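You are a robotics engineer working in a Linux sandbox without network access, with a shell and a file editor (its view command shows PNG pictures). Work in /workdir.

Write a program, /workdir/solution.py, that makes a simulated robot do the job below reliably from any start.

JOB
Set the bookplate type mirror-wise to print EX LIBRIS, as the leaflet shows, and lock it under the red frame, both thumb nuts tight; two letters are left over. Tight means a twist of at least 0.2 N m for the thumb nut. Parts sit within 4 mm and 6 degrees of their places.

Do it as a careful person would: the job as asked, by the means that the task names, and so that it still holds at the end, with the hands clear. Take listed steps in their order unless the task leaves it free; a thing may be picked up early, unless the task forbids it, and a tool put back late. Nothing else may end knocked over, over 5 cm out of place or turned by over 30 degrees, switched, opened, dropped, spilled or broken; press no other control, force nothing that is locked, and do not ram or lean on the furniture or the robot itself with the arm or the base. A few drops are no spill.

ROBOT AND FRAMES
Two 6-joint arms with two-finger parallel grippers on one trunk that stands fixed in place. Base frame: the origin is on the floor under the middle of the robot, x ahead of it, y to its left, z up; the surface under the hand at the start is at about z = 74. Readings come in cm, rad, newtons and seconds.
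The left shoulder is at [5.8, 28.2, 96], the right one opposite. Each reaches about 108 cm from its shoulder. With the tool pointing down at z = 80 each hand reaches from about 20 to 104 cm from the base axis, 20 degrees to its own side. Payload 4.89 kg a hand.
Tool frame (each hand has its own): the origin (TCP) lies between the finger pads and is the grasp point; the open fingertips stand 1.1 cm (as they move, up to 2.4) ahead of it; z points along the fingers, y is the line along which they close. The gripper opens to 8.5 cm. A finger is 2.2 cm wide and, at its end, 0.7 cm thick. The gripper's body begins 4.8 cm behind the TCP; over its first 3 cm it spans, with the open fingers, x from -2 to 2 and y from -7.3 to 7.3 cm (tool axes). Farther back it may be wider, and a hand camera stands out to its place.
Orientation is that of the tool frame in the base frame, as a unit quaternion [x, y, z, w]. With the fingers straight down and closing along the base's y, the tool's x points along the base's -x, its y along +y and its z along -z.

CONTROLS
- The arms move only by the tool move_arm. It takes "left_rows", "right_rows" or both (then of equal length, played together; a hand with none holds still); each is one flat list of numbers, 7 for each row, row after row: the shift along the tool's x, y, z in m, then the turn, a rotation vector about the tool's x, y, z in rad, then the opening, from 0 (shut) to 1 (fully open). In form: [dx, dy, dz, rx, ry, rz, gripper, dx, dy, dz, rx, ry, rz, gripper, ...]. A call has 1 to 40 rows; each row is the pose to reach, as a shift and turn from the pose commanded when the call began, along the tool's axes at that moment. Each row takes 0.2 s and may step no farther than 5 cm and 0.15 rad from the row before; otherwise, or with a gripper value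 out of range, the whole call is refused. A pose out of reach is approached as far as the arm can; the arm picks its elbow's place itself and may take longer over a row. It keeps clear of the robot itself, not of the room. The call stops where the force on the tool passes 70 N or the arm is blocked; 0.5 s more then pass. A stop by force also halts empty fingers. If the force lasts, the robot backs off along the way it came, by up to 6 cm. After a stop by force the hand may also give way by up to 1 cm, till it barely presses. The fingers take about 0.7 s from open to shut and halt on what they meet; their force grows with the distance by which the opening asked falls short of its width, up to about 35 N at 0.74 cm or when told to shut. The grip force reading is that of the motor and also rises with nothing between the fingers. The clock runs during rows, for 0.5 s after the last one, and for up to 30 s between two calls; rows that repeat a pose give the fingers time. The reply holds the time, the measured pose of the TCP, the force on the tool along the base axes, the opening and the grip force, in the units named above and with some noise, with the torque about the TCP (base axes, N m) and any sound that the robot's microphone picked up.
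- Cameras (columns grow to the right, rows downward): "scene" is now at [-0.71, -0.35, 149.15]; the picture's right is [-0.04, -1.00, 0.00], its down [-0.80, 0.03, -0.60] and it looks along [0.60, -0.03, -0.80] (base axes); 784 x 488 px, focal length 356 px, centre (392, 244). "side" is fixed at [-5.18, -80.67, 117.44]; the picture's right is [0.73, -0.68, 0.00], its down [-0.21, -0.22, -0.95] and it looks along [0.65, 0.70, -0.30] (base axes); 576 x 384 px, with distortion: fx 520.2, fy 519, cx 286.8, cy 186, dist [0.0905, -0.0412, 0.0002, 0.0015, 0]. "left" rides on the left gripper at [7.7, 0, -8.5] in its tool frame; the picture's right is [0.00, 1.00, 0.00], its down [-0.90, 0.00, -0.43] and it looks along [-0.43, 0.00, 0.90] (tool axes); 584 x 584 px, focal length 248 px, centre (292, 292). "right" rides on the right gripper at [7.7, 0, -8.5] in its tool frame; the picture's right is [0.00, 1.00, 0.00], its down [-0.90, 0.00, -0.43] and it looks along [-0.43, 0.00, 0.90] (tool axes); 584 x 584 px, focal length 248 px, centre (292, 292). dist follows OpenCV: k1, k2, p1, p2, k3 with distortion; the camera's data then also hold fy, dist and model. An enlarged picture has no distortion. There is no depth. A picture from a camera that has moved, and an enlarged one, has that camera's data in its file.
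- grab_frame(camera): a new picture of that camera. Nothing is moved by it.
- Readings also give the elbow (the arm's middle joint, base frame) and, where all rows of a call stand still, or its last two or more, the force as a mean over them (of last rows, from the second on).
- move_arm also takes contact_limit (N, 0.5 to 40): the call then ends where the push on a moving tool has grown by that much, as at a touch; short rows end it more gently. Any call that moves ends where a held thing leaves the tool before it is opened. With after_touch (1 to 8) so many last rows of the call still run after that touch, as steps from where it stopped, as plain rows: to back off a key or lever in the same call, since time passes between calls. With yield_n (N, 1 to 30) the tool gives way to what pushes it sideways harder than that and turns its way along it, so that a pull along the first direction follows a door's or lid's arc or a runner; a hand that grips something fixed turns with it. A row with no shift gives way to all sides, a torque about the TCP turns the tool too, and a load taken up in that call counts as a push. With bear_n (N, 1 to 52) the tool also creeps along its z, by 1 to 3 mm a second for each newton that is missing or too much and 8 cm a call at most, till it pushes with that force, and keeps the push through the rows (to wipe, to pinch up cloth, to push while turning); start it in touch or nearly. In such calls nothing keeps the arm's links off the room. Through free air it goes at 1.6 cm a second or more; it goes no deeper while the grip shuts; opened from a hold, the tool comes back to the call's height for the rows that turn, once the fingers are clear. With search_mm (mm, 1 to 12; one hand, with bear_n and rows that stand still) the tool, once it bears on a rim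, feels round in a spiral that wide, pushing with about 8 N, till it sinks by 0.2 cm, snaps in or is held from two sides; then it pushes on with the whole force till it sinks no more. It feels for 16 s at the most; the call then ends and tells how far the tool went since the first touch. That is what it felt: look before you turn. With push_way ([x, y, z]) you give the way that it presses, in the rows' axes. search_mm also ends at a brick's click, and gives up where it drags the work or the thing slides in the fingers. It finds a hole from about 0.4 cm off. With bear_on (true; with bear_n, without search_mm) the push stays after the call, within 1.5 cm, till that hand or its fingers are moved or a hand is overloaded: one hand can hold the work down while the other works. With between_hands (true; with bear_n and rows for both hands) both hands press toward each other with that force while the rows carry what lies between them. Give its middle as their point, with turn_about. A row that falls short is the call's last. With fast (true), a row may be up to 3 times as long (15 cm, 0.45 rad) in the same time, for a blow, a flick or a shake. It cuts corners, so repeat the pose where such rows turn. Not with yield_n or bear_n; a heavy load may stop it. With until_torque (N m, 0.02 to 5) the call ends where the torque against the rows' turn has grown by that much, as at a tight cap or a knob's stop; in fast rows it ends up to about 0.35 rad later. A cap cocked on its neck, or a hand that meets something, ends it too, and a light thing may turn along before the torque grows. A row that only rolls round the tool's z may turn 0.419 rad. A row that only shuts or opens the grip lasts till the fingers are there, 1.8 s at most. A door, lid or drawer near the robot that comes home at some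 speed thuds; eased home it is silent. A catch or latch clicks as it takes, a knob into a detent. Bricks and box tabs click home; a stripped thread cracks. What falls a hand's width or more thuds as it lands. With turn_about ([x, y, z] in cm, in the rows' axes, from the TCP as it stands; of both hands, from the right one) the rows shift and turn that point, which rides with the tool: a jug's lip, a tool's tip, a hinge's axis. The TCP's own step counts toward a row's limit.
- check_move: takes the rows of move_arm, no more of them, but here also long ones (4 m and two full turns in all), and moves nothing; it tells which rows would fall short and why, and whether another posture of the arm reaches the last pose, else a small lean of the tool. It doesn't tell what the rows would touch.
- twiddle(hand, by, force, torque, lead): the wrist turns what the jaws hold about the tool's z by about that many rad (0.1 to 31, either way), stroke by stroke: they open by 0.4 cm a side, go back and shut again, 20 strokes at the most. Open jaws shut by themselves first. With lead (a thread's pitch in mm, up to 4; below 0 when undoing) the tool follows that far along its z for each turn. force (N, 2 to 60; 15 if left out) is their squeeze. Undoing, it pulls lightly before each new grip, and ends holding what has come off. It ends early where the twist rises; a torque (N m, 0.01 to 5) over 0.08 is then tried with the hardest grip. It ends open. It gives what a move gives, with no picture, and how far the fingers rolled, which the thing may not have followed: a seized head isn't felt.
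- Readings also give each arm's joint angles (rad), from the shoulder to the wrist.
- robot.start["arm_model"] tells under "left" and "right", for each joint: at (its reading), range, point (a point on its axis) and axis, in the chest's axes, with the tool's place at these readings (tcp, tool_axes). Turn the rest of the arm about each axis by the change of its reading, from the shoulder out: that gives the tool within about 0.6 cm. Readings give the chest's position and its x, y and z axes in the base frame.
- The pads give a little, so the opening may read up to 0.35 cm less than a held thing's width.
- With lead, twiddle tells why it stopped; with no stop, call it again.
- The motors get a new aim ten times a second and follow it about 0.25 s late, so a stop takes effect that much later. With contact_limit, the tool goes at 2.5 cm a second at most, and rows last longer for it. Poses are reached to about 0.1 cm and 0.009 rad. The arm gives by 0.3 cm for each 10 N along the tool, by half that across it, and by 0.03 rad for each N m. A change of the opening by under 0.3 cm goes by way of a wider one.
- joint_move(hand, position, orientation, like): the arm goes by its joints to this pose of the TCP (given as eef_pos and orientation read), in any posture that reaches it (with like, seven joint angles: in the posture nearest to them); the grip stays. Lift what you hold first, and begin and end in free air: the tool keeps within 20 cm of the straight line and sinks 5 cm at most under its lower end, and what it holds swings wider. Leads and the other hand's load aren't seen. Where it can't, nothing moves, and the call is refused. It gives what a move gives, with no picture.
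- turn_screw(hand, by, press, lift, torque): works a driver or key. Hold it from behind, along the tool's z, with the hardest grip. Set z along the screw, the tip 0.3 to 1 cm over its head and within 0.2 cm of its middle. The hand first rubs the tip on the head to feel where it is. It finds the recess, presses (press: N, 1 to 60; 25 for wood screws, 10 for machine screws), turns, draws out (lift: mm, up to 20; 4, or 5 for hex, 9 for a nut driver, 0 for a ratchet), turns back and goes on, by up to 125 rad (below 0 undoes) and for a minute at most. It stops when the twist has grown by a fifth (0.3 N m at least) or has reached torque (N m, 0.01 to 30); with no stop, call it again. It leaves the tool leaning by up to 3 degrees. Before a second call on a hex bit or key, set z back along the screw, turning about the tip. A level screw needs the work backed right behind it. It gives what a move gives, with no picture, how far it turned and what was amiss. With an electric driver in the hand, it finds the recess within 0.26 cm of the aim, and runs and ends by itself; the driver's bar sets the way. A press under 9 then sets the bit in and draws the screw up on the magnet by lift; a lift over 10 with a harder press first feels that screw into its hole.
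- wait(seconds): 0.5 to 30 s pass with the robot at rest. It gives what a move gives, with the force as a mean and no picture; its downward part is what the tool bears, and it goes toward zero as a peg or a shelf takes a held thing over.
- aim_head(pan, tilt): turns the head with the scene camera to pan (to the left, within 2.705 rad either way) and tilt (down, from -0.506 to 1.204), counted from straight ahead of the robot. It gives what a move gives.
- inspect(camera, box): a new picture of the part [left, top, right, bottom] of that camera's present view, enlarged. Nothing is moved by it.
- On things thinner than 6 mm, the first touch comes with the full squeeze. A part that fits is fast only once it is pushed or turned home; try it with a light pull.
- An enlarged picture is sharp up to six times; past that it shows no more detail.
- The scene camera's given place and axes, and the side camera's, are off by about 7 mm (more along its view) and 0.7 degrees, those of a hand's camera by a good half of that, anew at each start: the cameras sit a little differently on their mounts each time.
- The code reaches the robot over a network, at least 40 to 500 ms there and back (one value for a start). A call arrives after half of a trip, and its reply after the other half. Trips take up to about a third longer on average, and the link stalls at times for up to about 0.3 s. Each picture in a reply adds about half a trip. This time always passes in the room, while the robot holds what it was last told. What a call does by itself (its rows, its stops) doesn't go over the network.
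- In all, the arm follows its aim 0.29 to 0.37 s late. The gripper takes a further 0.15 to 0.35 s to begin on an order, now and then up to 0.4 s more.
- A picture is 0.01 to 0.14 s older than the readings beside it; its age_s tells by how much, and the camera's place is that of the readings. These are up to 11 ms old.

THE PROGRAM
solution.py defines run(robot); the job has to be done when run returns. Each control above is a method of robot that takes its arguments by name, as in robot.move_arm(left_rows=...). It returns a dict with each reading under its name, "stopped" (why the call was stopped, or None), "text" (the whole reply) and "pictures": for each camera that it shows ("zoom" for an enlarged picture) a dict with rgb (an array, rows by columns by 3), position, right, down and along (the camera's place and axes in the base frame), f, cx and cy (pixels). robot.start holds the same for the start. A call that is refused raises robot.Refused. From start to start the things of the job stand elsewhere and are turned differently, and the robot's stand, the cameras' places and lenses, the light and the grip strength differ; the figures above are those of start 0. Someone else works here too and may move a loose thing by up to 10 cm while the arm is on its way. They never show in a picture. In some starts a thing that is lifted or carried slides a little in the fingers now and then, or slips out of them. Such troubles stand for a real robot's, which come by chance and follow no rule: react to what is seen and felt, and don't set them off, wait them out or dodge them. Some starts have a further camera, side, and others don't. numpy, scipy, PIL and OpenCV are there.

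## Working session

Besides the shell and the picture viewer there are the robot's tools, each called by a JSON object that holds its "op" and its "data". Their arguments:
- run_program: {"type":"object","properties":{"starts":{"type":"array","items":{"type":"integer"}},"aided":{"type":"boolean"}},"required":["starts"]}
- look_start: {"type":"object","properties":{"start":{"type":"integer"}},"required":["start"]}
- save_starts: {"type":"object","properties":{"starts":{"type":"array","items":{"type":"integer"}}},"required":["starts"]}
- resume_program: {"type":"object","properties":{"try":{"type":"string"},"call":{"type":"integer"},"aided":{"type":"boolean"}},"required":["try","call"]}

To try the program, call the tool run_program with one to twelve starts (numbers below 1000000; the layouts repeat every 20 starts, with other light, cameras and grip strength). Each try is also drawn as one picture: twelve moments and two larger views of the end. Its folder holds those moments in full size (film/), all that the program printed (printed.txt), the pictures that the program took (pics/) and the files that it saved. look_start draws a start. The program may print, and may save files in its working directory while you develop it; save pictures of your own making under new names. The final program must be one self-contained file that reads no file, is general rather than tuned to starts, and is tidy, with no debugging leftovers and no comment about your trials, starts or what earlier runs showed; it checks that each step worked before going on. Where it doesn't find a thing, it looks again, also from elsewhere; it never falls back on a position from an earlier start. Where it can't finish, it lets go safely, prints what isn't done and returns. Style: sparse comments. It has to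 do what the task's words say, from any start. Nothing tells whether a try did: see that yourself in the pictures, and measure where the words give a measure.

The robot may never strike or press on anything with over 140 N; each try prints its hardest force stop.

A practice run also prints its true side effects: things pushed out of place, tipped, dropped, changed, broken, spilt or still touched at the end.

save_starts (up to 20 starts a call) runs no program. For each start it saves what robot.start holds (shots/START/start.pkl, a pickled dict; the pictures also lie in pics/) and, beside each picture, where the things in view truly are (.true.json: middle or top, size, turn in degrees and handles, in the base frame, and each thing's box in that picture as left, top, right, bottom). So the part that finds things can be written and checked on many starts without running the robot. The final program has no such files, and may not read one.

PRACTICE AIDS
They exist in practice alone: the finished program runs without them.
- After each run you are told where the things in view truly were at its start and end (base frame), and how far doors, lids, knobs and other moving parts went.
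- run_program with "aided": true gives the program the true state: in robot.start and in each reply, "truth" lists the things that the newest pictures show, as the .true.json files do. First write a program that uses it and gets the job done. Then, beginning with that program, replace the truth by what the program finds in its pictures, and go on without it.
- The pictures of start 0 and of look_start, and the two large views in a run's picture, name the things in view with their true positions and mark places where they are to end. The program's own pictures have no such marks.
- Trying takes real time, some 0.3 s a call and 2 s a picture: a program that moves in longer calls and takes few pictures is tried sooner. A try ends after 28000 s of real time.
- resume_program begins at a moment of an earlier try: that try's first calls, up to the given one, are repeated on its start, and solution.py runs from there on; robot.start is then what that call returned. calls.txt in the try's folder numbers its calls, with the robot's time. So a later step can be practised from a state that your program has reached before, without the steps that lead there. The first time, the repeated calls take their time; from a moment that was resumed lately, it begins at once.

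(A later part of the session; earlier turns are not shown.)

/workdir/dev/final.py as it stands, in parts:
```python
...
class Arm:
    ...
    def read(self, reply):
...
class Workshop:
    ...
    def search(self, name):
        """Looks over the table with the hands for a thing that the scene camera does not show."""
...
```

{"op": "run_program", "data": {"starts": [80,82,85,87,88,97,98,99,86,96,91,93], "aided": true}}

```text
start 80: the program ran to its end; ended at 1099 s after 436 calls; force stops 0; side effects: none; picture: runs/016_start80/film.png
truly, at the start (base frame, cm): type bed middle [51.5, -9.8, 76.6], turned -178.0 degrees; letter e block middle [72.5, 18.7, 75.4], turned 99.0 degrees; letter x block middle [46.9, 27.7, 75.4], turned -7.0 degrees; star block middle [52.0, 15.4, 75.4], turned 14.0 degrees; letter l block middle [52.1, 4.4, 75.4], turned 6.0 degrees; letter i block middle [68.1, -9.3, 75.4], turned -115.0 degrees; letter b block middle [72.0, 22.9, 75.4], turned 59.0 degrees; letter r block middle [67.0, 0.2, 75.4], turned 5.0 degrees; letter i block middle [52.4, 23.7, 74.6], turned 146.0 degrees; letter s block middle [61.5, 6.9, 76.2], turned -131.0 degrees; locking frame middle [65.3, -41.4, 76.3], turned -87.0 degrees; thumb nut middle [51.6, -33.7, 74.7], turned -151.0 degrees; thumb nut middle [58.8, -31.2, 75.5], turned 45.0 degrees; letter f block middle [58.0, 19.3, 76.2], turned -90.0 degrees; frame rest middle [62.3, -41.6, 75.0], turned -87.0 degrees; letter p block middle [65.0, 21.6, 76.2], turned -90.0 degrees
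truly, at the end (base frame, cm): type bed middle [51.5, -9.8, 76.6], turned -178.0 degrees; letter e block middle [58.2, -9.6, 76.8], turned 2.0 degrees; letter x block middle [56.3, -9.6, 76.8], turned 2.0 degrees; star block middle [54.5, -9.7, 76.8], turned 2.0 degrees; letter l block middle [52.9, -9.8, 76.8], turned 2.0 degrees; letter i block middle [51.5, -9.8, 76.8], turned 2.0 degrees; letter b block middle [50.0, -9.8, 76.8], turned 2.0 degrees; letter r block middle [48.0, -10.0, 76.8], turned 2.0 degrees; letter i block middle [46.4, -10.0, 76.8], turned -178.0 degrees; letter s block middle [44.9, -10.0, 76.8], turned -178.0 degrees; locking frame middle [51.5, -9.8, 77.6], turned 2.0 degrees; thumb nut middle [41.6, -10.1, 78.7], turned -158.0 degrees; thumb nut middle [61.3, -9.5, 78.7], turned 72.0 degrees; frame rest middle [62.3, -41.6, 75.0], turned -87.0 degrees
Looking again: the left arm did not get to its place
The forme is set and locked.
t 1098.7 real 1632

start 82: the program ran to its end; ended at 1268 s after 515 calls; force stops 0; side effects: none; picture: runs/016_start82/film.png
truly, at the start (base frame, cm): type bed middle [53.4, -14.4, 76.6], turned -116.0 degrees; letter e block middle [66.7, -3.1, 75.4], turned -118.0 degrees; letter x block middle [69.9, -9.0, 75.4], turned -60.0 degrees; star block middle [73.6, 37.7, 75.4], turned 110.0 degrees; letter l block middle [70.8, -13.6, 75.4], turned -4.0 degrees; letter i block middle [52.0, 14.4, 75.4], turned -64.0 degrees; letter b block middle [55.0, 33.4, 75.4], turned -93.0 degrees; letter r block middle [54.6, 20.0, 75.4], turned -24.0 degrees; letter i block middle [52.7, 0.8, 75.4], turned -6.0 degrees; letter s block middle [57.2, 6.6, 75.4], turned 119.0 degrees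; locking frame middle [69.5, -41.0, 76.3], turned -90.0 degrees; thumb nut middle [46.0, -44.2, 74.7], turned 89.0 degrees; thumb nut middle [84.5, -35.2, 74.7], turned 109.0 degrees; letter f block middle [64.2, 18.0, 76.2], turned -88.0 degrees; frame rest middle [66.5, -41.0, 75.0], turned -90.0 degrees; letter p block middle [71.1, 20.5, 76.2], turned -88.0 degrees
truly, at the end (base frame, cm): type bed middle [53.3, -14.4, 76.6], turned -116.0 degrees; letter e block middle [50.4, -20.4, 76.8], turned -116.0 degrees; letter x block middle [51.2, -18.7, 76.8], turned -116.0 degrees; star block middle [52.0, -17.1, 76.8], turned -116.0 degrees; letter l block middle [52.7, -15.7, 76.8], turned -116.0 degrees; letter i block middle [55.5, -9.8, 76.8], turned -116.0 degrees; letter b block middle [54.0, -13.0, 76.8], turned -116.0 degrees; letter r block middle [54.8, -11.3, 76.8], turned -116.0 degrees; letter i block middle [53.3, -14.4, 76.8], turned -116.0 degrees; letter s block middle [56.1, -8.5, 76.8], turned 64.0 degrees; locking frame middle [53.4, -14.3, 77.6], turned 65.0 degrees; thumb nut middle [49.0, -23.3, 78.7], turned 88.0 degrees; thumb nut middle [57.6, -5.5, 78.7], turned 118.0 degrees
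Looking again: a part slipped out of the fingers
Looking again: a part slipped out of the fingers
The forme is set and locked.
t 1267.5 real 1802

start 85: the program ran to its end; ended at 1671 s after 753 calls; force stops 0; side effects: none; picture: runs/016_start85/film.png
truly, at the start (base frame, cm): type bed middle [57.0, -3.1, 76.6], turned -16.0 degrees; letter e block middle [49.5, 41.2, 75.4], turned -11.0 degrees; letter x block middle [47.3, 13.9, 75.4], turned 33.0 degrees; star block middle [70.6, 15.4, 75.3], turned 99.0 degrees; letter l block middle [74.8, 31.1, 75.4], turned -38.0 degrees; letter i block middle [47.7, 7.7, 75.4], turned -62.0 degrees; letter b block middle [61.6, 45.1, 75.4], turned 60.0 degrees; letter r block middle [47.9, 35.2, 75.4], turned -148.0 degrees; letter i block middle [54.6, 5.0, 74.6], turned -103.0 degrees; letter s block middle [65.8, -14.7, 75.4], turned -31.0 degrees; locking frame middle [65.4, -37.1, 76.3], turned -87.0 degrees; thumb nut middle [58.6, -16.0, 74.7], turned -113.0 degrees; thumb nut middle [51.6, -34.7, 74.7], turned 49.0 degrees; letter p block middle [65.0, 26.6, 76.2], turned -90.0 degrees; letter f block middle [58.0, 24.3, 76.2], turned -90.0 degrees; type board middle [61.5, 22.0, 74.5], turned -90.0 degrees
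truly, at the end (base frame, cm): type bed middle [57.0, -3.1, 76.6], turned -16.0 degrees; letter e block middle [63.5, -5.0, 76.8], turned -16.0 degrees; letter x block middle [61.6, -4.5, 76.8], turned -16.0 degrees; star block middle [59.9, -4.0, 76.8], turned 164.0 degrees; letter l block middle [58.4, -3.6, 76.8], turned -16.0 degrees; letter i block middle [57.1, -3.2, 76.8], turned -16.0 degrees; letter b block middle [55.6, -2.8, 76.8], turned -16.0 degrees; letter r block middle [53.7, -2.2, 76.8], turned -16.0 degrees; letter i block middle [52.1, -1.8, 76.8], turned 164.0 degrees; letter s block middle [50.7, -1.4, 76.8], turned -16.0 degrees; locking frame middle [57.0, -3.2, 77.6], turned -16.0 degrees; thumb nut middle [66.5, -5.8, 78.7], turned -144.0 degrees; thumb nut middle [47.5, -0.4, 78.7], turned 73.0 degrees
Looking again: the block S does not go into the channel
Looking again: letter 7 of the line is not in its place
Looking again: a part slipped out of the fingers
The forme is set and locked.
t 1671.1 real 2331

start 87: the program ran to its end; ended at 1021 s after 388 calls; force stops 0; side effects: none; picture: runs/016_start87/film.png
truly, at the start (base frame, cm): type bed middle [73.4, -10.0, 76.6], turned -164.0 degrees; letter e block middle [73.7, 9.2, 75.4], turned -87.0 degrees; letter x block middle [68.6, 37.3, 75.4], turned -17.0 degrees; star block middle [60.3, 19.6, 75.4], turned 38.0 degrees; letter l block middle [66.8, 42.9, 75.4], turned 102.0 degrees; letter i block middle [76.8, 36.5, 76.2], turned -92.0 degrees; letter b block middle [59.9, 31.3, 75.4], turned 157.0 degrees; letter r block middle [89.7, 30.2, 75.4], turned -2.0 degrees; letter i block middle [87.6, 34.9, 75.4], turned -96.0 degrees; letter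 s block middle [78.4, 1.7, 75.4], turned 84.0 degrees; locking frame middle [77.4, -31.5, 76.3], turned -87.0 degrees; thumb nut middle [64.3, 4.5, 74.7], turned 162.0 degrees; thumb nut middle [69.1, -40.8, 75.5], turned 141.0 degrees; letter f block middle [73.0, 29.3, 76.2], turned -90.0 degrees; type board middle [76.5, 27.0, 74.5], turned -90.0 degrees; letter p block middle [80.0, 31.6, 76.2], turned -90.0 degrees
truly, at the end (base frame, cm): type bed middle [73.4, -9.9, 76.6], turned -164.0 degrees; letter e block middle [66.9, -11.8, 76.8], turned -164.0 degrees; letter x block middle [68.7, -11.3, 76.8], turned 16.0 degrees; star block middle [70.5, -10.8, 76.8], turned 16.0 degrees; letter l block middle [72.0, -10.3, 76.8], turned -164.0 degrees; letter i block middle [78.2, -8.6, 76.8], turned -164.0 degrees; letter b block middle [74.8, -9.5, 76.8], turned -164.0 degrees; letter r block middle [76.7, -9.0, 76.8], turned -164.0 degrees; letter i block middle [73.3, -9.9, 76.8], turned -164.0 degrees; letter s block middle [79.7, -8.1, 76.8], turned -164.0 degrees; locking frame middle [73.3, -10.0, 77.6], turned 16.0 degrees; thumb nut middle [63.8, -12.6, 78.7], turned 125.0 degrees; thumb nut middle [82.9, -7.3, 78.7], turned 143.0 degrees
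The forme is set and locked.
t 1021.4 real 1497

start 88: the program ran to its end; ended at 1103 s after 419 calls; force stops 0; side effects: none; picture: runs/016_start88/film.png
truly, at the start (base frame, cm): type bed middle [52.7, 10.4, 76.6], turned 178.0 degrees; letter e block middle [77.9, 39.1, 75.4], turned -15.0 degrees; letter x block middle [53.8, 54.0, 75.4], turned -45.0 degrees; star block middle [78.8, 48.6, 75.4], turned 6.0 degrees; letter l block middle [73.9, 18.5, 75.4], turned -76.0 degrees; letter i block middle [68.4, 15.6, 75.4], turned -99.0 degrees; letter b block middle [55.7, 48.0, 75.4], turned 149.0 degrees; letter r block middle [74.6, 31.6, 75.4], turned -176.0 degrees; letter i block middle [73.8, 21.8, 75.8], turned 39.0 degrees; letter s block middle [71.9, 7.8, 75.4], turned 96.0 degrees; locking frame middle [66.8, -20.6, 76.3], turned -77.0 degrees; thumb nut middle [57.6, -0.8, 74.7], turned -132.0 degrees; thumb nut middle [80.3, -17.4, 74.7], turned 23.0 degrees; letter f block middle [63.0, 39.3, 76.2], turned -90.0 degrees; letter p block middle [70.0, 41.6, 76.2], turned -90.0 degrees; frame rest middle [63.8, -21.3, 75.0], turned -77.0 degrees
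truly, at the end (base frame, cm): type bed middle [52.7, 10.4, 76.6], turned 178.0 degrees; letter e block middle [59.4, 10.1, 76.8], turned -2.0 degrees; letter x block middle [57.5, 10.2, 76.8], turned -2.0 degrees; star block middle [55.7, 10.2, 76.8], turned -2.0 degrees; letter l block middle [54.1, 10.3, 76.8], turned -2.0 degrees; letter i block middle [52.7, 10.3, 76.8], turned -2.0 degrees; letter b block middle [51.2, 10.4, 76.8], turned -2.0 degrees; letter r block middle [49.2, 10.5, 76.8], turned -2.0 degrees; letter i block middle [47.6, 10.5, 76.8], turned -2.0 degrees; letter s block middle [46.1, 10.6, 76.8], turned 178.0 degrees; locking frame middle [52.6, 10.4, 77.6], turned -2.0 degrees; thumb nut middle [62.6, 10.0, 78.7], turned -159.0 degrees; thumb nut middle [42.8, 10.7, 78.7], turned 52.0 degrees; letter f block middle [63.0, 39.3, 76.2], turned -90.0 degrees
Looking again: a part is not where it was
The forme is set and locked.
t 1102.5 real 1623

start 97: the program ran to its end; ended at 1169 s after 485 calls; force stops 0; side effects: none; picture: runs/016_start97/film.png
truly, at the start (base frame, cm): type bed middle [51.2, -0.7, 76.6], turned -9.0 degrees; letter e block middle [38.6, 13.4, 75.4], turned -129.0 degrees; letter x block middle [68.8, 29.4, 75.8], turned -91.0 degrees; star block middle [44.5, 35.2, 75.4], turned 145.0 degrees; letter l block middle [49.9, 41.5, 75.4], turned 110.0 degrees; letter i block middle [79.5, 21.0, 75.4], turned 107.0 degrees; letter b block middle [56.3, 15.9, 76.5], turned 128.0 degrees; letter r block middle [69.0, 35.3, 75.4], turned 42.0 degrees; letter i block middle [67.8, 6.5, 75.4], turned 127.0 degrees; letter s block middle [49.4, -14.0, 75.4], turned 3.0 degrees; locking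 frame middle [60.9, -32.3, 76.3], turned -54.0 degrees; thumb nut middle [68.1, -6.5, 74.7], turned -43.0 degrees; thumb nut middle [67.1, -11.7, 74.7], turned 92.0 degrees; letter f block middle [57.3, 25.0, 76.2], turned -90.0 degrees; letter p block middle [64.2, 27.3, 76.2], turned -90.0 degrees; type board middle [60.8, 22.7, 74.5], turned -90.0 degrees
truly, at the end (base frame, cm): type bed middle [51.2, -0.7, 76.6], turned -9.0 degrees; letter e block middle [57.8, -1.7, 76.8], turned -8.0 degrees; letter x block middle [55.9, -1.5, 76.8], turned 172.0 degrees; star block middle [54.2, -1.2, 76.8], turned 172.0 degrees; letter l block middle [52.6, -0.9, 76.8], turned -8.0 degrees; letter i block middle [46.2, 0.0, 76.8], turned -8.0 degrees; letter b block middle [49.7, -0.5, 76.8], turned -8.0 degrees; letter r block middle [47.8, -0.2, 76.8], turned -8.0 degrees; letter i block middle [51.2, -0.8, 76.8], turned 172.0 degrees; letter s block middle [44.7, 0.2, 76.8], turned -8.0 degrees; locking frame middle [51.1, -0.7, 77.6], turned -8.0 degrees; thumb nut middle [61.0, -2.2, 78.7], turned -63.0 degrees; thumb nut middle [41.4, 0.7, 78.7], turned 64.0 degrees
Looking again: a part slipped out of the fingers
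The forme is set and locked.
t 1169.2 real 1642

start 98: the program ran to its end; ended at 1150 s after 461 calls; force stops 0; side effects: none; picture: runs/016_start98/film.png
truly, at the start (base frame, cm): type bed middle [54.5, 3.5, 76.6], turned 21.0 degrees; letter e block middle [48.2, 31.3, 75.4], turned 22.0 degrees; letter x block middle [73.9, 53.3, 75.4], turned -62.0 degrees; star block middle [69.5, 54.7, 75.4], turned 15.0 degrees; letter l block middle [55.1, 34.6, 75.4], turned 46.0 degrees; letter i block middle [58.4, 15.7, 74.6], turned -150.0 degrees; letter b block middle [45.5, 15.2, 75.4], turned 5.0 degrees; letter r block middle [56.5, 45.4, 75.4], turned -176.0 degrees; letter i block middle [79.6, 32.5, 75.4], turned -128.0 degrees; letter s block middle [75.9, 19.3, 75.3], turned 99.0 degrees; locking frame middle [68.0, -23.7, 76.3], turned -88.0 degrees; thumb nut middle [59.0, -32.1, 75.5], turned 152.0 degrees; thumb nut middle [77.9, -27.2, 74.7], turned 174.0 degrees; letter f block middle [63.0, 34.3, 76.2], turned -90.0 degrees; letter p block middle [70.0, 36.6, 76.2], turned -90.0 degrees; type board middle [66.5, 32.0, 74.5], turned -90.0 degrees
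truly, at the end (base frame, cm): type bed middle [54.4, 3.6, 76.6], turned 21.0 degrees; letter e block middle [48.2, 1.2, 76.8], turned -159.0 degrees; letter x block middle [49.9, 1.8, 76.8], turned 21.0 degrees; star block middle [51.6, 2.5, 76.8], turned 21.0 degrees; letter l block middle [53.1, 3.0, 76.8], turned -159.0 degrees; letter i block middle [59.1, 5.4, 76.8], turned -159.0 degrees; letter b block middle [55.8, 4.1, 76.8], turned -159.0 degrees; letter r block middle [57.6, 4.8, 76.8], turned -159.0 degrees; letter i block middle [54.4, 3.5, 76.8], turned -159.0 degrees; letter s block middle [60.6, 5.9, 76.8], turned -160.0 degrees; locking frame middle [54.4, 3.6, 77.6], turned -159.0 degrees; thumb nut middle [45.2, 0.0, 78.7], turned 150.0 degrees; thumb nut middle [63.7, 7.1, 78.7], turned 150.0 degrees
The forme is set and locked.
t 1150.3 real 1664

start 99: the program ran to its end; ended at 1123 s after 420 calls; force stops 0; side effects: none; picture: runs/016_start99/film.png
truly, at the start (base frame, cm): type bed middle [65.9, 2.8, 76.6], turned 33.0 degrees; letter e block middle [67.4, 42.0, 75.4], turned 45.0 degrees; letter x block middle [56.8, 33.1, 75.4], turned 52.0 degrees; star block middle [85.0, 19.9, 75.4], turned 102.0 degrees; letter l block middle [89.3, 38.0, 75.4], turned 156.0 degrees; letter i block middle [90.1, 32.9, 75.4], turned 43.0 degrees; letter b block middle [61.7, 21.3, 75.4], turned -14.0 degrees; letter r block middle [56.6, 23.2, 75.4], turned 94.0 degrees; letter i block middle [64.5, 15.8, 75.4], turned -100.0 degrees; letter s block middle [82.3, 7.9, 75.4], turned 108.0 degrees; locking frame middle [78.6, -30.0, 76.3], turned -83.0 degrees; thumb nut middle [52.8, -21.3, 74.7], turned -26.0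 degrees; thumb nut middle [79.1, -11.8, 74.7], turned -115.0 degrees; letter f block middle [73.0, 34.3, 76.2], turned -90.0 degrees; type board middle [76.5, 32.0, 74.5], turned -90.0 degrees; letter p block middle [80.0, 36.6, 76.2], turned -90.0 degrees
truly, at the end (base frame, cm): type bed middle [65.9, 2.8, 76.6], turned 33.0 degrees; letter e block middle [60.3, -0.9, 76.8], turned -146.0 degrees; letter x block middle [61.9, 0.2, 76.8], turned 34.0 degrees; star block middle [63.4, 1.1, 76.8], turned -147.0 degrees; letter l block middle [64.7, 2.0, 76.8], turned -147.0 degrees; letter i block middle [70.1, 5.6, 76.8], turned 33.0 degrees; letter b block middle [67.1, 3.6, 76.8], turned -147.0 degrees; letter r block middle [68.8, 4.7, 76.8], turned -147.0 degrees; letter i block middle [65.8, 2.7, 76.8], turned -147.0 degrees; letter s block middle [71.4, 6.4, 76.8], turned -147.0 degrees; locking frame middle [65.9, 2.8, 77.6], turned 34.0 degrees; thumb nut middle [74.2, 8.2, 78.7], turned -20.0 degrees; thumb nut middle [57.6, -2.6, 78.7], turned -125.0 degrees
Looking again: a part is not where it was
The forme is set and locked.
t 1122.7 real 1645

start 86: the program ran to its end; ended at 1166 s after 456 calls; force stops 0; side effects: none; picture: runs/016_start86/film.png
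truly, at the start (base frame, cm): type bed middle [59.6, -8.6, 76.6], turned 153.0 degrees; letter e block middle [58.1, 18.6, 75.4], turned -179.0 degrees; letter x block middle [77.0, 11.1, 75.0], turned 19.0 degrees; star block middle [64.2, 36.1, 75.4], turned -45.0 degrees; letter l block middle [77.3, 31.4, 75.4], turned 86.0 degrees; letter i block middle [67.3, 29.7, 76.2], turned -17.0 degrees; letter b block middle [58.0, 24.4, 75.4], turned 106.0 degrees; letter r block middle [69.1, 38.0, 75.4], turned 14.0 degrees; letter i block middle [56.9, 4.4, 75.4], turned 91.0 degrees; letter s block middle [60.0, -24.6, 75.4], turned 162.0 degrees; locking frame middle [70.9, -41.4, 76.3], turned -96.0 degrees; thumb nut middle [53.3, -41.9, 74.7], turned -119.0 degrees; thumb nut middle [57.2, -33.2, 74.7], turned -142.0 degrees; letter p block middle [70.6, 21.9, 76.2], turned -88.0 degrees; letter f block middle [63.7, 19.3, 76.2], turned -88.0 degrees; type board middle [67.3, 17.2, 74.5], turned -88.0 degrees
truly, at the end (base frame, cm): type bed middle [59.6, -8.7, 76.6], turned 153.0 degrees; letter e block middle [65.5, -11.7, 76.8], turned -27.0 degrees; letter x block middle [63.8, -10.8, 76.8], turned -27.0 degrees; star block middle [62.2, -10.0, 76.8], turned -27.0 degrees; letter l block middle [60.9, -9.3, 76.8], turned -27.0 degrees; letter i block middle [55.0, -6.4, 76.8], turned -27.0 degrees; letter b block middle [58.2, -8.0, 76.8], turned -27.0 degrees; letter r block middle [56.5, -7.1, 76.8], turned -27.0 degrees; letter i block middle [59.6, -8.7, 76.8], turned 153.0 degrees; letter s block middle [53.7, -5.7, 76.8], turned 153.0 degrees; locking frame middle [59.6, -8.6, 77.6], turned -26.0 degrees; thumb nut middle [50.7, -4.2, 78.7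], turned -97.0 degrees; thumb nut middle [68.4, -13.1, 78.7], turned -162.0 degrees
The forme is set and locked.
t 1166.2 real 1621

start 96: the program ran to its end; ended at 1262 s after 441 calls; force stops 0; side effects: none; picture: runs/016_start96/film.png
truly, at the start (base frame, cm): type bed middle [49.2, -5.4, 76.6], turned 136.0 degrees; letter e block middle [77.9, 16.7, 75.4], turned -176.0 degrees; letter x block middle [68.1, -15.3, 75.4], turned -56.0 degrees; star block middle [65.7, 43.5, 75.4], turned 95.0 degrees; letter l block middle [63.6, 47.6, 75.4], turned -72.0 degrees; letter i block middle [73.9, 2.3, 75.4], turned -65.0 degrees; letter b block middle [78.0, 38.9, 75.4], turned 170.0 degrees; letter r block middle [43.0, 30.6, 75.4], turned 49.0 degrees; letter i block middle [57.0, 11.5, 75.4], turned -179.0 degrees; letter s block middle [79.1, 31.0, 75.4], turned -136.0 degrees; locking frame middle [71.3, -32.4, 76.3], turned -88.0 degrees; thumb nut middle [48.7, -31.4, 74.7], turned 116.0 degrees; thumb nut middle [51.7, -44.9, 74.7], turned 168.0 degrees; letter f block middle [63.0, 24.3, 76.2], turned -90.0 degrees; letter p block middle [70.0, 26.6, 76.2], turned -90.0 degrees; type board middle [66.5, 22.0, 74.5], turned -90.0 degrees
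truly, at the end (base frame, cm): type bed middle [49.1, -5.5, 76.6], turned 136.0 degrees; letter e block middle [53.9, -10.1, 76.8], turned -44.0 degrees; letter x block middle [52.6, -8.8, 76.8], turned -44.0 degrees; star block middle [51.3, -7.5, 76.8], turned 136.0 degrees; letter l block middle [50.1, -6.5, 76.8], turned -44.0 degrees; letter i block middle [49.2, -5.5, 76.8], turned -44.0 degrees; letter b block middle [48.0, -4.5, 76.8], turned -44.0 degrees; letter r block middle [46.6, -3.1, 76.8], turned -44.0 degrees; letter i block middle [45.4, -2.0, 76.8], turned 136.0 degrees; letter s block middle [44.4, -0.9, 76.8], turned 136.0 degrees; locking frame middle [49.0, -5.4, 77.6], turned -43.0 degrees; thumb nut middle [56.2, -12.3, 78.7], turned 99.0 degrees; thumb nut middle [41.9, 1.4, 78.7], turned -150.0 degrees
Looking again: a part slipped out of the fingers
Looking again: a part is not where it was
The forme is set and locked.
t 1262.1 real 1780

start 91: the program ran to its end; ended at 1059 s after 391 calls; force stops 0; side effects: none; picture: runs/016_start91/film.png
truly, at the start (base frame, cm): type bed middle [59.1, 8.1, 76.6], turned -103.0 degrees; letter e block middle [52.7, 60.2, 75.4], turned 117.0 degrees; letter x block middle [71.6, 42.4, 75.4], turned -172.0 degrees; star block middle [47.5, 17.7, 75.4], turned 105.0 degrees; letter l block middle [66.7, 52.7, 75.8], turned 35.0 degrees; letter i block middle [44.1, 34.7, 75.4], turned -64.0 degrees; letter b block middle [52.0, 30.4, 75.4], turned 23.0 degrees; letter r block middle [73.4, 33.8, 75.4], turned 160.0 degrees; letter i block middle [71.1, 48.4, 75.4], turned -129.0 degrees; letter s block middle [41.0, 25.9, 75.4], turned -62.0 degrees; locking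 frame middle [62.4, -25.1, 76.3], turned -95.0 degrees; thumb nut middle [49.2, 4.0, 74.7], turned 144.0 degrees; thumb nut middle [72.5, -24.2, 74.7], turned -170.0 degrees; letter f block middle [58.0, 39.3, 76.2], turned -90.0 degrees; type board middle [61.5, 37.0, 74.5], turned -90.0 degrees; letter p block middle [65.0, 41.6, 76.2], turned -90.0 degrees
truly, at the end (base frame, cm): type bed middle [59.0, 8.1, 76.6], turned -104.0 degrees; letter e block middle [57.4, 1.5, 76.8], turned -103.0 degrees; letter x block middle [57.8, 3.4, 76.8], turned 76.0 degrees; star block middle [58.2, 5.1, 76.8], turned 76.0 degrees; letter l block middle [58.6, 6.6, 76.8], turned -104.0 degrees; letter i block middle [58.9, 8.0, 76.8], turned -104.0 degrees; letter b block middle [59.3, 9.5, 76.8], turned -104.0 degrees; letter r block middle [59.8, 11.4, 76.8], turned -104.0 degrees; letter i block middle [60.1, 13.0, 76.8], turned 77.0 degrees; letter s block middle [60.5, 14.4, 76.8], turned -103.0 degrees; locking frame middle [58.9, 8.1, 77.6], turned -103.0 degrees; thumb nut middle [56.7, -1.6, 78.7], turned 102.0 degrees; thumb nut middle [61.3, 17.7, 78.7], turned -138.0 degrees; letter f block middle [58.0, 39.3, 76.2], turned -90.0 degrees; letter p block middle [65.0, 41.6, 76.2], turned -90.0 degrees
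Looking again: a part is not where it was
The forme is set and locked.
t 1059.3 real 1551

start 93: the program ran to its end; ended at 1088 s after 426 calls; force stops 0; side effects: none; picture: runs/016_start93/film.png
truly, at the start (base frame, cm): type bed middle [60.9, 0.2, 76.6], turned 84.0 degrees; letter e block middle [69.1, 51.8, 75.4], turned 105.0 degrees; letter x block middle [57.6, 15.8, 75.4], turned -83.0 degrees; star block middle [48.7, 43.4, 75.4], turned 180.0 degrees; letter l block middle [62.7, 47.4, 75.4], turned 95.0 degrees; letter i block middle [80.3, 38.5, 75.4], turned 69.0 degrees; letter b block middle [59.1, 32.4, 75.3], turned 93.0 degrees; letter r block middle [79.6, 29.1, 75.4], turned -171.0 degrees; letter i block middle [58.2, 20.9, 75.4], turned -72.0 degrees; letter s block middle [68.9, 4.5, 75.4], turned 125.0 degrees; locking frame middle [66.5, -29.2, 76.3], turned -75.0 degrees; thumb nut middle [78.6, -24.3, 74.7], turned 52.0 degrees; thumb nut middle [71.4, -11.8, 74.7], turned 30.0 degrees; letter f block middle [65.0, 30.1, 76.2], turned -88.0 degrees; type board middle [68.5, 27.9, 74.5], turned -88.0 degrees; letter p block middle [71.9, 32.6, 76.2], turned -88.0 degrees
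truly, at the end (base frame, cm): type bed middle [60.8, 0.2, 76.6], turned 84.0 degrees; letter e block middle [60.2, -6.4, 76.8], turned -96.0 degrees; letter x block middle [60.3, -4.6, 76.8], turned -96.0 degrees; star block middle [60.5, -2.8, 76.8], turned 84.0 degrees; letter l block middle [60.7, -1.2, 76.8], turned -96.0 degrees; letter i block middle [61.4, 5.2, 76.8], turned -96.0 degrees; letter b block middle [61.0, 1.7, 76.8], turned -96.0 degrees; letter r block middle [61.2, 3.7, 76.8], turned -96.0 degrees; letter i block middle [60.8, 0.2, 76.8], turned -96.0 degrees; letter s block middle [61.5, 6.7, 76.8], turned 84.0 degrees; locking frame middle [60.8, 0.2, 77.6], turned 84.0 degrees; thumb nut middle [61.9, 10.1, 78.7], turned 51.0 degrees; thumb nut middle [59.8, -9.6, 78.7], turned 18.0 degrees
The forme is set and locked.
t 1087.5 real 1539
```

View /workdir/runs/016_start80/film.png

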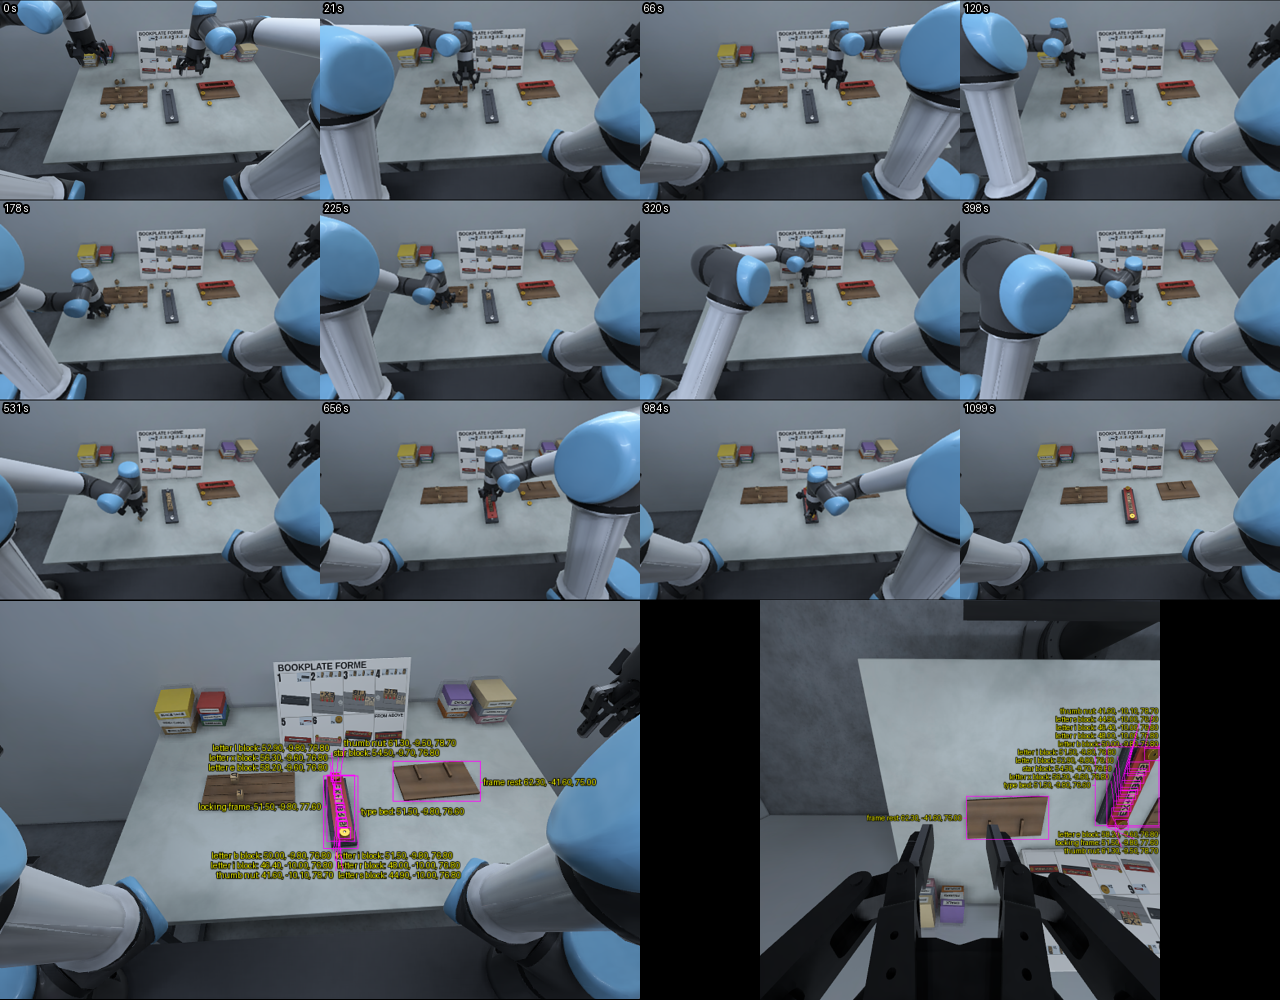

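```bash
cd /workdir; grep -B7 -A3 "TROUBLE" runs/016_start80/dev.txt | cut -c1-200; for s in 88 99 91 96; do echo == $s; grep -B4 "TROUBLE a part is not" runs/016_start$s/dev.txt | cut -c1-200; done; cat runs/016_start80/printed.txt
```

```text
 440   rock [ 47.28 -10.02  78.67] [-0.1, 3.3, 2.9]
 444   feel5 short 0.20 [-0.2   0.03  0.01] F [-0.4, 0.3, 0.0] stop
 448   check_bed #240 bed[ 0.03 -0.01  0.  ][-0.    0.   -0.02]|0.87
 448   check_line #241 *+0.01+0.03-0|0.88 L+0.02+0.03-1|0.87 I+0.01+0.03+0|0.81 B+0.01+0.04+0|0.74 R+0.01-0.02+0|0.72
 448  > set_block #241
 454   exam1 #244 0.97 I@[52.42 23.7  74.56] tilt94 yaw9.1 q0.97 | true i bloc err[ 0.02 -0.   -0.04] tilt90 yaw146.0
 454   > pick #244 l I@[52.42 23.7  74.56] tilt94 yaw9.1 q0.97  
 464  TROUBLE the left arm did not get to its place
 464   > survey #247
 475  found bed(51,-9,0|0.87) frame(65,-41,0|0.94) board(61,17,0|0.79) rest(62,-41,0|0.69) P(64,21,0|0.82) S(61,6,0|0.86) I(52,23,93|0.97) F(58,19,0|0.86) nut(58,-31,0|0.81) nut(51,-33,0|0.87) front 2
 475  > set_block #257
== 88
 413  > set_block #209
 420   exam1 #212 0.86 R@[74.65 31.66 75.44] tilt0 yaw-175.8 q0.86 | true r bloc err[0.05 0.06 0.04] tilt0 yaw-176.0
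 420   > pick #212 l R@[74.65 31.66 75.44] tilt0 yaw-175.8 q0.86  
 426    exam2 #216 -0.90 R@[74.63 31.66 75.54] tilt0 yaw-175.9 q-0.90 | true r bloc err[-5.47 -7.94  0.14] tilt0 yaw-175.0
 426  TROUBLE a part is not where it was
== 99
 215  > set_block #94
 221   exam1 #96 0.94 *@[84.99 19.89 75.44] tilt0 yaw101.9 q0.94 | true star b err[-0.01 -0.01  0.04] tilt0 yaw102.0
 221   > pick #96 l *@[84.99 19.89 75.44] tilt0 yaw101.9 q0.94  
 228    exam2 #100 -0.88 *@[84.98 19.91 75.55] tilt0 yaw101.9 q-0.88 | true star b err[-8.52 -3.89  0.15] tilt0 yaw101.0
 228  TROUBLE a part is not where it was
== 91
 210  > set_block #97
 213   exam1 #99 0.90 *@[47.53 17.68 75.44] tilt0 yaw105.1 q0.90 | true star b err[ 0.03 -0.02  0.04] tilt0 yaw105.0
 213   > pick #99 l *@[47.53 17.68 75.44] tilt0 yaw105.1 q0.90  
 218    exam2 #102 -0.89 *@[47.53 17.68 75.46] tilt0 yaw104.7 q-0.89 | true star b err[ 6.33 -0.42  0.06] tilt0 yaw106.0
 218  TROUBLE a part is not where it was
== 96
 387  > set_block #163
 394   exam1 #166 0.79 L@[63.6  47.61 75.44] tilt0 yaw-72.1 q0.79 | true l bloc err[0.   0.01 0.04] tilt0 yaw-72.0
 394   > pick #166 l L@[63.6  47.61 75.44] tilt0 yaw-72.1 q0.79  
 404    exam2 #170 -0.89 L@[63.61 47.6  75.42] tilt0 yaw-72.1 q-0.89 | true l bloc err[-1.09  4.9   0.02] tilt0 yaw-72.0
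 404  TROUBLE a part is not where it was
Looking again: the left arm did not get to its place
The forme is set and locked.
t 1098.7 real 1632
```

```bash
cd /workdir; n=$(grep -n "TROUBLE the block S" runs/016_start85/dev.txt | cut -d: -f1); sed -n "$((n-45)),$((n+75))p" runs/016_start85/dev.txt | grep -v "align\|check_bed" | cut -c1-220
```

```text
 573   exam1 #298 0.96 I@[43.17 14.94 74.62] tilt89 yaw-58.5 q0.96 | true i bloc err[0.07 0.04 0.02] tilt90 yaw0.0
 573   > pick #298 l I@[43.17 14.94 74.62] tilt89 yaw-58.5 q0.96  
 580    exam2 #301 0.95 I@[43.18 14.97 74.58] tilt90 yaw90.4 q0.95 | true i bloc err[ 0.08  0.07 -0.02] tilt90 yaw0.0
 584    feel6 short -0.00 [-0.02  0.06  0.01] F [0.9, -0.2, 0.3] 
 590    > put_aside #307 l
 599     hold #311 [-0.03  0.02 -0.03] [-0.12  0.49 -0.01] w 2.62 q0.71 | true i bloc err[-0.08  0.08  0.01] tilt1 yaw-1.0
 602     feel4 short -0.04 [ 0.1  -0.04 -0.03] F [0.0, 0.1, 0.2] 
 604     feel3 short 0.18 [0.08 0.06 0.18] F [-0.3, 0.7, 1.4] stop
 607  > set_block #315
 611   exam1 #317 0.93 I@[43.13 15.1  75.44] tilt0 yaw178.4 q0.93 | true i bloc err[0.03 0.1  0.04] tilt0 yaw-2.0
 611   > pick #317 l I@[43.13 15.1  75.44] tilt0 yaw178.4 q0.93  
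 617    exam2 #321 0.91 I@[43.12 15.1  75.49] tilt0 yaw178.5 q0.91 | true i bloc err[0.02 0.1  0.09] tilt0 yaw-2.0
 621    feel6 short -0.23 [-0.2  -0.24 -0.22] F [0.4, -0.5, 0.4] 
 631   hold #329 [ 0.03  0.03 -0.13] [-0.08 -0.25 -0.01] w 2.61 q0.96 | true i bloc err[0.02 0.04 0.01] tilt0 yaw-15.0
 635   feel6 short 0.00 [ 0.04 -0.18  0.01] F [0.3, 0.4, 0.0] 
 642   feel12 short -0.02 [ 0.02  0.01 -0.02] F [-0.5, -0.1, 0.9] 
 646   feel5 short 0.12 [-0.09  0.1   0.01] F [-3.9, 0.7, 1.1] 
 650   check_line #342 L+0.05-0.01+0|0.89 I+0.03+0.02+0|0.88 B+0.03-0.02-0|0.84 R+0.03-0.01+0|0.85 I+0.02+0.02+0|0.85
 650  > set_block #342
 656   exam1 #345 0.93 S@[ 65.77 -14.64  75.44] tilt0 yaw149.1 q0.93 | true s bloc err[-0.03  0.06  0.04] tilt0 yaw-31.0
 656   > pick #345 l S@[ 65.77 -14.64  75.44] tilt0 yaw149.1 q0.93  
 661    exam2 #349 0.92 S@[ 65.77 -14.63  75.5 ] tilt0 yaw148.9 q0.92 | true s bloc err[-0.03  0.07  0.1 ] tilt0 yaw-31.0
 666    feel6 short -0.08 [-0.03  0.08 -0.08] F [0.0, 0.0, -0.3] 
 675   hold #357 [0.04 0.05 0.04] [-0.1  -0.35 -0.03] w 2.6 q0.96 | true s bloc err[0.01 0.03 0.05] tilt1 yaw-16.0
 680   feel6 short -0.14 [ 0.2   0.12 -0.14] F [-0.6, 0.2, -0.7] 
 688   feel5 short 0.08 [-0.14 -0.19 -0.07] F [-4.3, 2.9, -0.2] 
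 690   feel12 short 0.62 [0.05 0.09 0.62] F [-5.6, 4.1, 11.1] 
 694   rock [50.53 -1.44 79.29] [-3.9, 3.7, 2.6]
 697   hold #369 [ 0.03 -0.01 -0.03] [ 0.    0.1  -0.04] w 2.6 q0.96 | true s bloc err[0.09 0.03 0.04] tilt0 yaw-16.0
 701   feel6 short 0.92 [-0.05  0.    0.92] F [0.2, -0.3, 1.4] stop
 704   hold #374 [ 0.   -0.   -0.02] [ 0.02  0.07 -0.06] w 2.6 q0.96 | true s bloc err[ 0.06  0.04 -0.01] tilt1 yaw-16.0
 708   feel6 short 0.85 [ 0.25 -0.11  0.88] F [-0.6, 0.0, 1.1] stop
 710   hold #379 [0.01 0.01 0.01] [-0.    0.24 -0.06] w 2.6 q0.96 | true s bloc err[0.09 0.07 0.01] tilt1 yaw-16.0
 715   feel6 short 0.91 [0.25 0.08 0.91] F [0.3, -0.1, 0.2] stop
 715  TROUBLE the block S does not go into the channel
 715  > put_aside #382 l
 719   hold #385 [-0.05 -0.01  0.06] [ 0.03 -0.23 -0.03] w 2.6 q0.95 | true s bloc err[0.02 0.06 0.07] tilt1 yaw0.0
 722   feel4 short -0.10 [ 0.18 -0.04 -0.1 ] F [-1.5, 0.3, 0.0] 
 724   feel3 short 0.23 [0.02 0.09 0.24] F [0.2, -1.4, 0.7] 
 727   > survey #389
 733  found bed(57,-3,0|0.62) frame(65,-36,0|0.95) board(61,22,0|0.76) rest(62,-37,0|0.76) P(64,26,0|0.87) S(43,15,0|0.95) F(57,24,0|0.86) nut(58,-15,0|0.87) nut(51,-34,0|0.84) P(50,-1,89|0.74) front 25.0 back 88.7
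 733  > clear_bed #398
 750   exam1 #401 0.95 R@[49.81 -0.71 76.38] tilt90 yaw99.6 q0.95 | true i bloc err[ 0.01  0.09 -0.32] tilt90 yaw-59.0
 750   > pick #401 l R@[49.81 -0.71 76.38] tilt90 yaw99.6 q0.95  
 759    exam2 #405 0.72 I@[49.8  -0.69 76.86] tilt90 yaw-124.6 q0.72 | true i bloc err[-0.    0.11  0.16] tilt90 yaw-59.0
 765    feel6 short 0.13 [0.11 0.01 0.13] F [0.3, 0.7, 0.8] 
 772    > put_aside #411 l
 776     hold #414 [-0.03 -0.04  0.02] [-0.06  0.04  3.09] w 2.86 q0.96 | true i bloc err[-0.07  0.02  0.17] tilt90 yaw-8.0
 779     feel4 short 0.19 [0.13 0.18 0.21] F [-0.6, -0.2, -0.4] 
 781     feel3 short 0.37 [-0.03  0.06  0.37] F [0.2, 0.7, 0.2] stop
 783     feel5 short 0.36 [0.02 0.03 0.36] F [-0.1, -0.1, 0.5] stop
 784     feel7 short 0.36 [-0.02  0.03  0.36] F [-0.2, -1.0, 0.6] stop
 787  > set_block #420
 790   exam1 #422 0.93 S@[43.   15.1  75.44] tilt0 yaw0.9 q0.93 | true s bloc err[0.   0.1  0.04] tilt0 yaw1.0
 790   > pick #422 l S@[43.   15.1  75.44] tilt0 yaw0.9 q0.93  
 795    exam2 #425 0.93 S@[42.99 15.1  75.48] tilt0 yaw1.0 q0.93 | true s bloc err[-0.01  0.1   0.08] tilt0 yaw1.0
 799    feel6 short -0.06 [-0.04  0.09 -0.06] F [-0.3, -0.2, 0.1] 
 809   hold #433 [0.06 0.04 0.  ] [-0.09 -0.52 -0.03] w 2.6 q0.95 | true s bloc err[0.03 0.02 0.13] tilt0 yaw-16.0
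 813   feel6 short 0.04 [-0.13  0.08  0.04] F [-0.1, -0.6, 0.2] 
 820   feel5 short -0.06 [ 0.05 -0.04  0.01] F [-0.5, -0.3, -0.1] 
 822   feel12 short 0.07 [-0.03  0.02  0.07] F [-0.2, -0.3, 2.5] 
 832   check_line #446 E-0.04-0.04-0|0.83 X-0.04-0.01+0|0.89 *-0.06-0.02+0|0.90 L-0.08-0.03+0|0.87 I-0.14-0.03+1|0.85 B-0.23-0.04+0|0.84 R-0.04-0.03-0|0.18 R-0.05-0.05+1|0.23
 832  TROUBLE letter 7 of the line is not in its place
 832   > survey #446
 839  found bed(57,-3,0|0.75) frame(65,-36,0|0.95) board(61,22,0|0.76) rest(62,-37,0|0.76) P(64,26,0|0.87) F(57,24,0|0.86) nut(58,-15,0|0.87) nut(51,-34,0|0.84) I(37,5,89|0.96) S(50,-1,0|0.00) R(52,-1,0|0.78) front 25.0 
 839  > clear_bed #455
 856   exam1 #458 0.92 S@[51.06 -1.45 76.84] tilt0 yaw-15.6 q0.92 | true s bloc err[-0.04  0.05  0.04] tilt0 yaw-16.0
 856   > pick #458 l S@[51.06 -1.45 76.84] tilt0 yaw-15.6 q0.92  
 862    exam2 #462 0.75 S@[51.05 -1.43 76.95] tilt0 yaw-15.3 q0.75 | true s bloc err[-0.05  0.07  0.15] tilt0 yaw-16.0
 868    feel6 short -0.09 [-0.01 -0.27 -0.09] F [-0.1, 0.4, -0.2] 
 874    > put_aside #468 l
 879     hold #471 [-0.    0.05 -0.06] [-0.08 -1.   -0.07] w 2.59 q0.95 | true s bloc err[0.05 0.02 0.  ] tilt1 yaw0.0
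 882     feel4 short 0.06 [ 0.04 -0.    0.06] F [0.3, 0.1, 0.7] 
 885     feel3 short 0.20 [0.18 0.02 0.19] F [-0.8, 0.4, 0.9] stop
 888  > clear_bed #475
 891   exam1 #477 0.89 R@[53.   -1.94 76.84] tilt0 yaw-15.8 q0.89 | true r bloc err[-0.    0.06  0.04] tilt0 yaw-16.0
 891   > pick #477 l R@[53.   -1.94 76.84] tilt0 yaw-15.8 q0.89  
 897    exam2 #481 0.86 R@[52.99 -1.94 76.95] tilt0 yaw-15.2 q0.86 | true r bloc err[-0.01  0.06  0.15] tilt0 yaw-16.0
 903    feel6 short -0.23 [ 0.13 -0.17 -0.24] F [-0.7, -0.1, 0.1] 
 909    > put_aside #487 l
 914     hold #490 [-0.07  0.05 -0.19] [-0.12 -0.24 -0.01] w 2.59 q0.95 | true r bloc err[ 0.11 -0.04 -0.04] tilt1 yaw-45.0
 916     feel4 short 0.02 [-0.06 -0.06  0.02] F [-0.7, 0.4, -0.8] 
 919     feel3 short 0.11 [ 0.05 -0.04  0.12] F [-0.5, -0.1, 0.2] stop
 922  > set_block #494
 924   exam1 #496 0.91 R@[ 42.98 -15.02  75.44] tilt0 yaw-45.1 q0.91 | true r bloc err[-0.02 -0.02  0.04] tilt0 yaw-45.0
 924   > pick #496 l R@[ 42.98 -15.02  75.44] tilt0 yaw-45.1 q0.91  
 929    exam2 #499 0.88 R@[ 43.   -15.    75.48] tilt0 yaw-45.5 q0.90 | true r bloc err[-0.    0.    0.08] tilt0 yaw-45.0
 934    feel6 short 0.05 [ 0.08 -0.04  0.06] F [-0.9, 0.3, 0.2] 
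 943   hold #507 [-0.02  0.04 -0.04] [-0.08 -0.48 -0.07] w 2.62 q0.96 | true r bloc err[ 0.06  0.08 -0.  ] tilt1 yaw-16.0
 948   feel6 short -0.20 [ 0.11 -0.1  -0.21] F [-0.9, -0.1, -0.4] 
 955   feel12 short 0.15 [0.02 0.   0.15] F [-0.3, -0.8, 0.5] 
 958   feel5 short 0.13 [-0.14  0.   -0.01] F [-2.7, 0.4, 0.8] 
 962   check_line #520 *+0.03+0.00-0|0.87 L+0.06-0.02-0|0.89 I+0.02-0.01+0|0.89 B+0.03-0.01+0|0.87 R+0.00+0.02+0|0.88
 962  > set_block #520
 967   exam1 #523 0.95 I@[38.08  5.   74.59] tilt90 yaw179.1 q0.95 | true i bloc err[ 0.08 -0.   -0.01] tilt90 yaw-112.0
 967   > pick #523 l I@[38.08  5.   74.59] tilt90 yaw179.1 q0.95  
 977    exam2 #528 0.90 F@[38.05  5.02 74.67] tilt90 yaw-24.4 q0.90 | true i bloc err[0.05 0.02 0.07] tilt90 yaw-112.0
 982    feel6 short 0.04 [-0.13  0.15 -0.02] F [-0.1, -0.4, -1.4] 
```

```bash
cd /workdir; cat > /tmp/l1.py <<'E'
import re,os,numpy as np
np.set_printoptions(suppress=True,precision=2,linewidth=200)
for run in sorted(os.listdir('runs')):
    if run[:3] not in('010','016'): continue
    L=open(f'runs/{run}/dev.txt').read().split('\n')
    for i,l in enumerate(L):
        if re.match(r' *\d+   hold.*true s bloc',l):
            yaw=np.radians(float(re.search(r'yaw(\S+)$',l).group(1))); 
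            e=np.array(re.search(r'err\[(.*?)\]',l).group(1).split(),float)
            cal=[x for x in L if ' cal ' in x][-1]; yaw=np.radians(float(re.search(r'yaw(\S+) q',cal).group(1)))
            R=np.array([[np.cos(yaw),np.sin(yaw),0],[-np.sin(yaw),np.cos(yaw),0],[0,0,1]])
            s=f'{run[:3]}_{run[9:]} err{R@e}'
            for m in L[i+2:i+12]:
                if 'check' in m or 'hold' in m or 'TROUB' in m: break
                w=m.split()[1]
                if w=='align': s+=' al%s'%(R@np.array(re.search(r'\[(.*?)\]',m).group(1).split(),float))[:2]
                elif w=='rock': s+=' ROCK'
                elif w!='feel6':
                    a,f=re.findall(r'\[(.*?)\]',m); s+=' %s%s F%s%s'%(w[4:],R@np.array(a.split(),float),np.round(R@np.array(f.split(','),float)),'S' if 'stop' in m else '')
            print(re.sub(' +',' ',s))
E
python /tmp/l1.py
```

```text
010_41 err[ 0.12 -0.01 0. ] al[-0.01 -0.04] 5[-0.14 -0.05 0.07] F[-3. -0. 0.] 12[0.02 0.01 0.04] F[-3. 0. 2.]
010_44 err[-0.11 -0.02 0.04] al[0. 0.04] 5[-0.17 0.03 -0.02] F[-3. -0. 0.] 12[-0.01 -0.05 0.11] F[-5. -1. 2.]
010_52 err[-0.09 0.02 0.16] al[-0.02 0.08] 5[-0.23 -0.06 0.11] F[-3. -0. -0.]S 12[-0.01 -0.02 0.13] F[-2. -1. 4.]
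010_63 err[0. 0.03 0.11] al[ 0.01 -0.05] 5[-0.18 0.06 0.01] F[-3. 0. 0.]S 12[-0.02 0.01 0.08] F[-5. -1. 5.]
010_66 err[ 0.14 -0.03 -0.01] al[ 0.08 -0.03] 5[-0.17 0.08 0.11] F[ 0. 0. -0.] 12[ 0. -0.07 0.03] F[-1. -0. 0.]
010_69 err[ 0.05 -0.03 -0.03] al[ 0.03 -0.09] 5[-0.13 -0.01 -0.11] F[-3. 0. -0.] 12[-0.03 0.06 0.15] F[-3. 1. 1.]
010_70 err[-0.06 0.04 0.08] al[ 0.03 -0.01] 5[-0.17 -0.06 0.05] F[-4. -0. -1.] 12[0.04 0.03 0.13] F[-7. 1. 2.]
010_71 err[ 0.1 -0.02 0.07] al[-0. 0.02] 5[-0.07 -0.06 0.01] F[-3. -0. -0.] 12[0.01 0.03 0.05] F[-3. -0. 2.]
010_73 err[-0.12 -0.07 0.05] al[0.03 0.05] 5[-0.17 -0.05 0.05] F[-4. -1. 1.] 12[-0.01 0.03 0.1 ] F[-5. -2. 3.]
010_74 err[-0.05 0.01 0.06] al[0. 0.02] 5[-0.15 0.06 -0.03] F[-4. -1. -2.]S 12[ 0.03 -0.06 0.5 ] F[-2. 0. -1.]S ROCK
010_75 err[ 0.04 0.07 -0.04] al[-0.04 -0.05] 5[-0.11 0.07 0.15] F[-3. -0. 0.]S 12[-0. 0.02 0.04] F[-4. 1. 2.]
010_76 err[0. 0.01 0.06] al[-0.08 0.04] 5[-0.15 -0.03 -0.02] F[-2. 1. -0.]S 12[ 0.07 -0. 0.05] F[-5. 1. 1.]
016_80 err[ 0.01 0.05 -0.02] al[-0.07 0.05] 5[-0.09 -0.05 -0.02] F[-4. -0. 0.] 12[-0.03 -0.02 0.04] F[-4. -2. 3.]
016_82 err[ 0.01 -0. -0.04] al[ 0.04 -0.04] 5[-0.15 0.03 -0.04] F[-4. 0. -0.] 12[ 0.03 -0.03 0.09] F[-5. 0. 2.]
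016_85 err[0. 0.03 0.05] al[ 0.03 -0.02] 5[-0.08 -0.22 -0.07] F[-5. 2. -0.] 12[0.02 0.1 0.62] F[-7. 2. 11.] ROCK
016_85 err[0.08 0.05 0.04]
016_85 err[ 0.05 0.05 -0.01]
016_85 err[0.07 0.09 0.01]Traceback (most recent call last):
  File "/tmp/l1.py", line 19, in <module>
    a,f=re.findall(r'\[(.*?)\]',m); s+=' %s%s F%s%s'%(w[4:],R@np.array(a.split(),float),np.round(R@np.array(f.split(','),float)),'S' if 'stop' in m else '')
    ^^^
ValueError: not enough values to unpack (expected 2, got 0)
```

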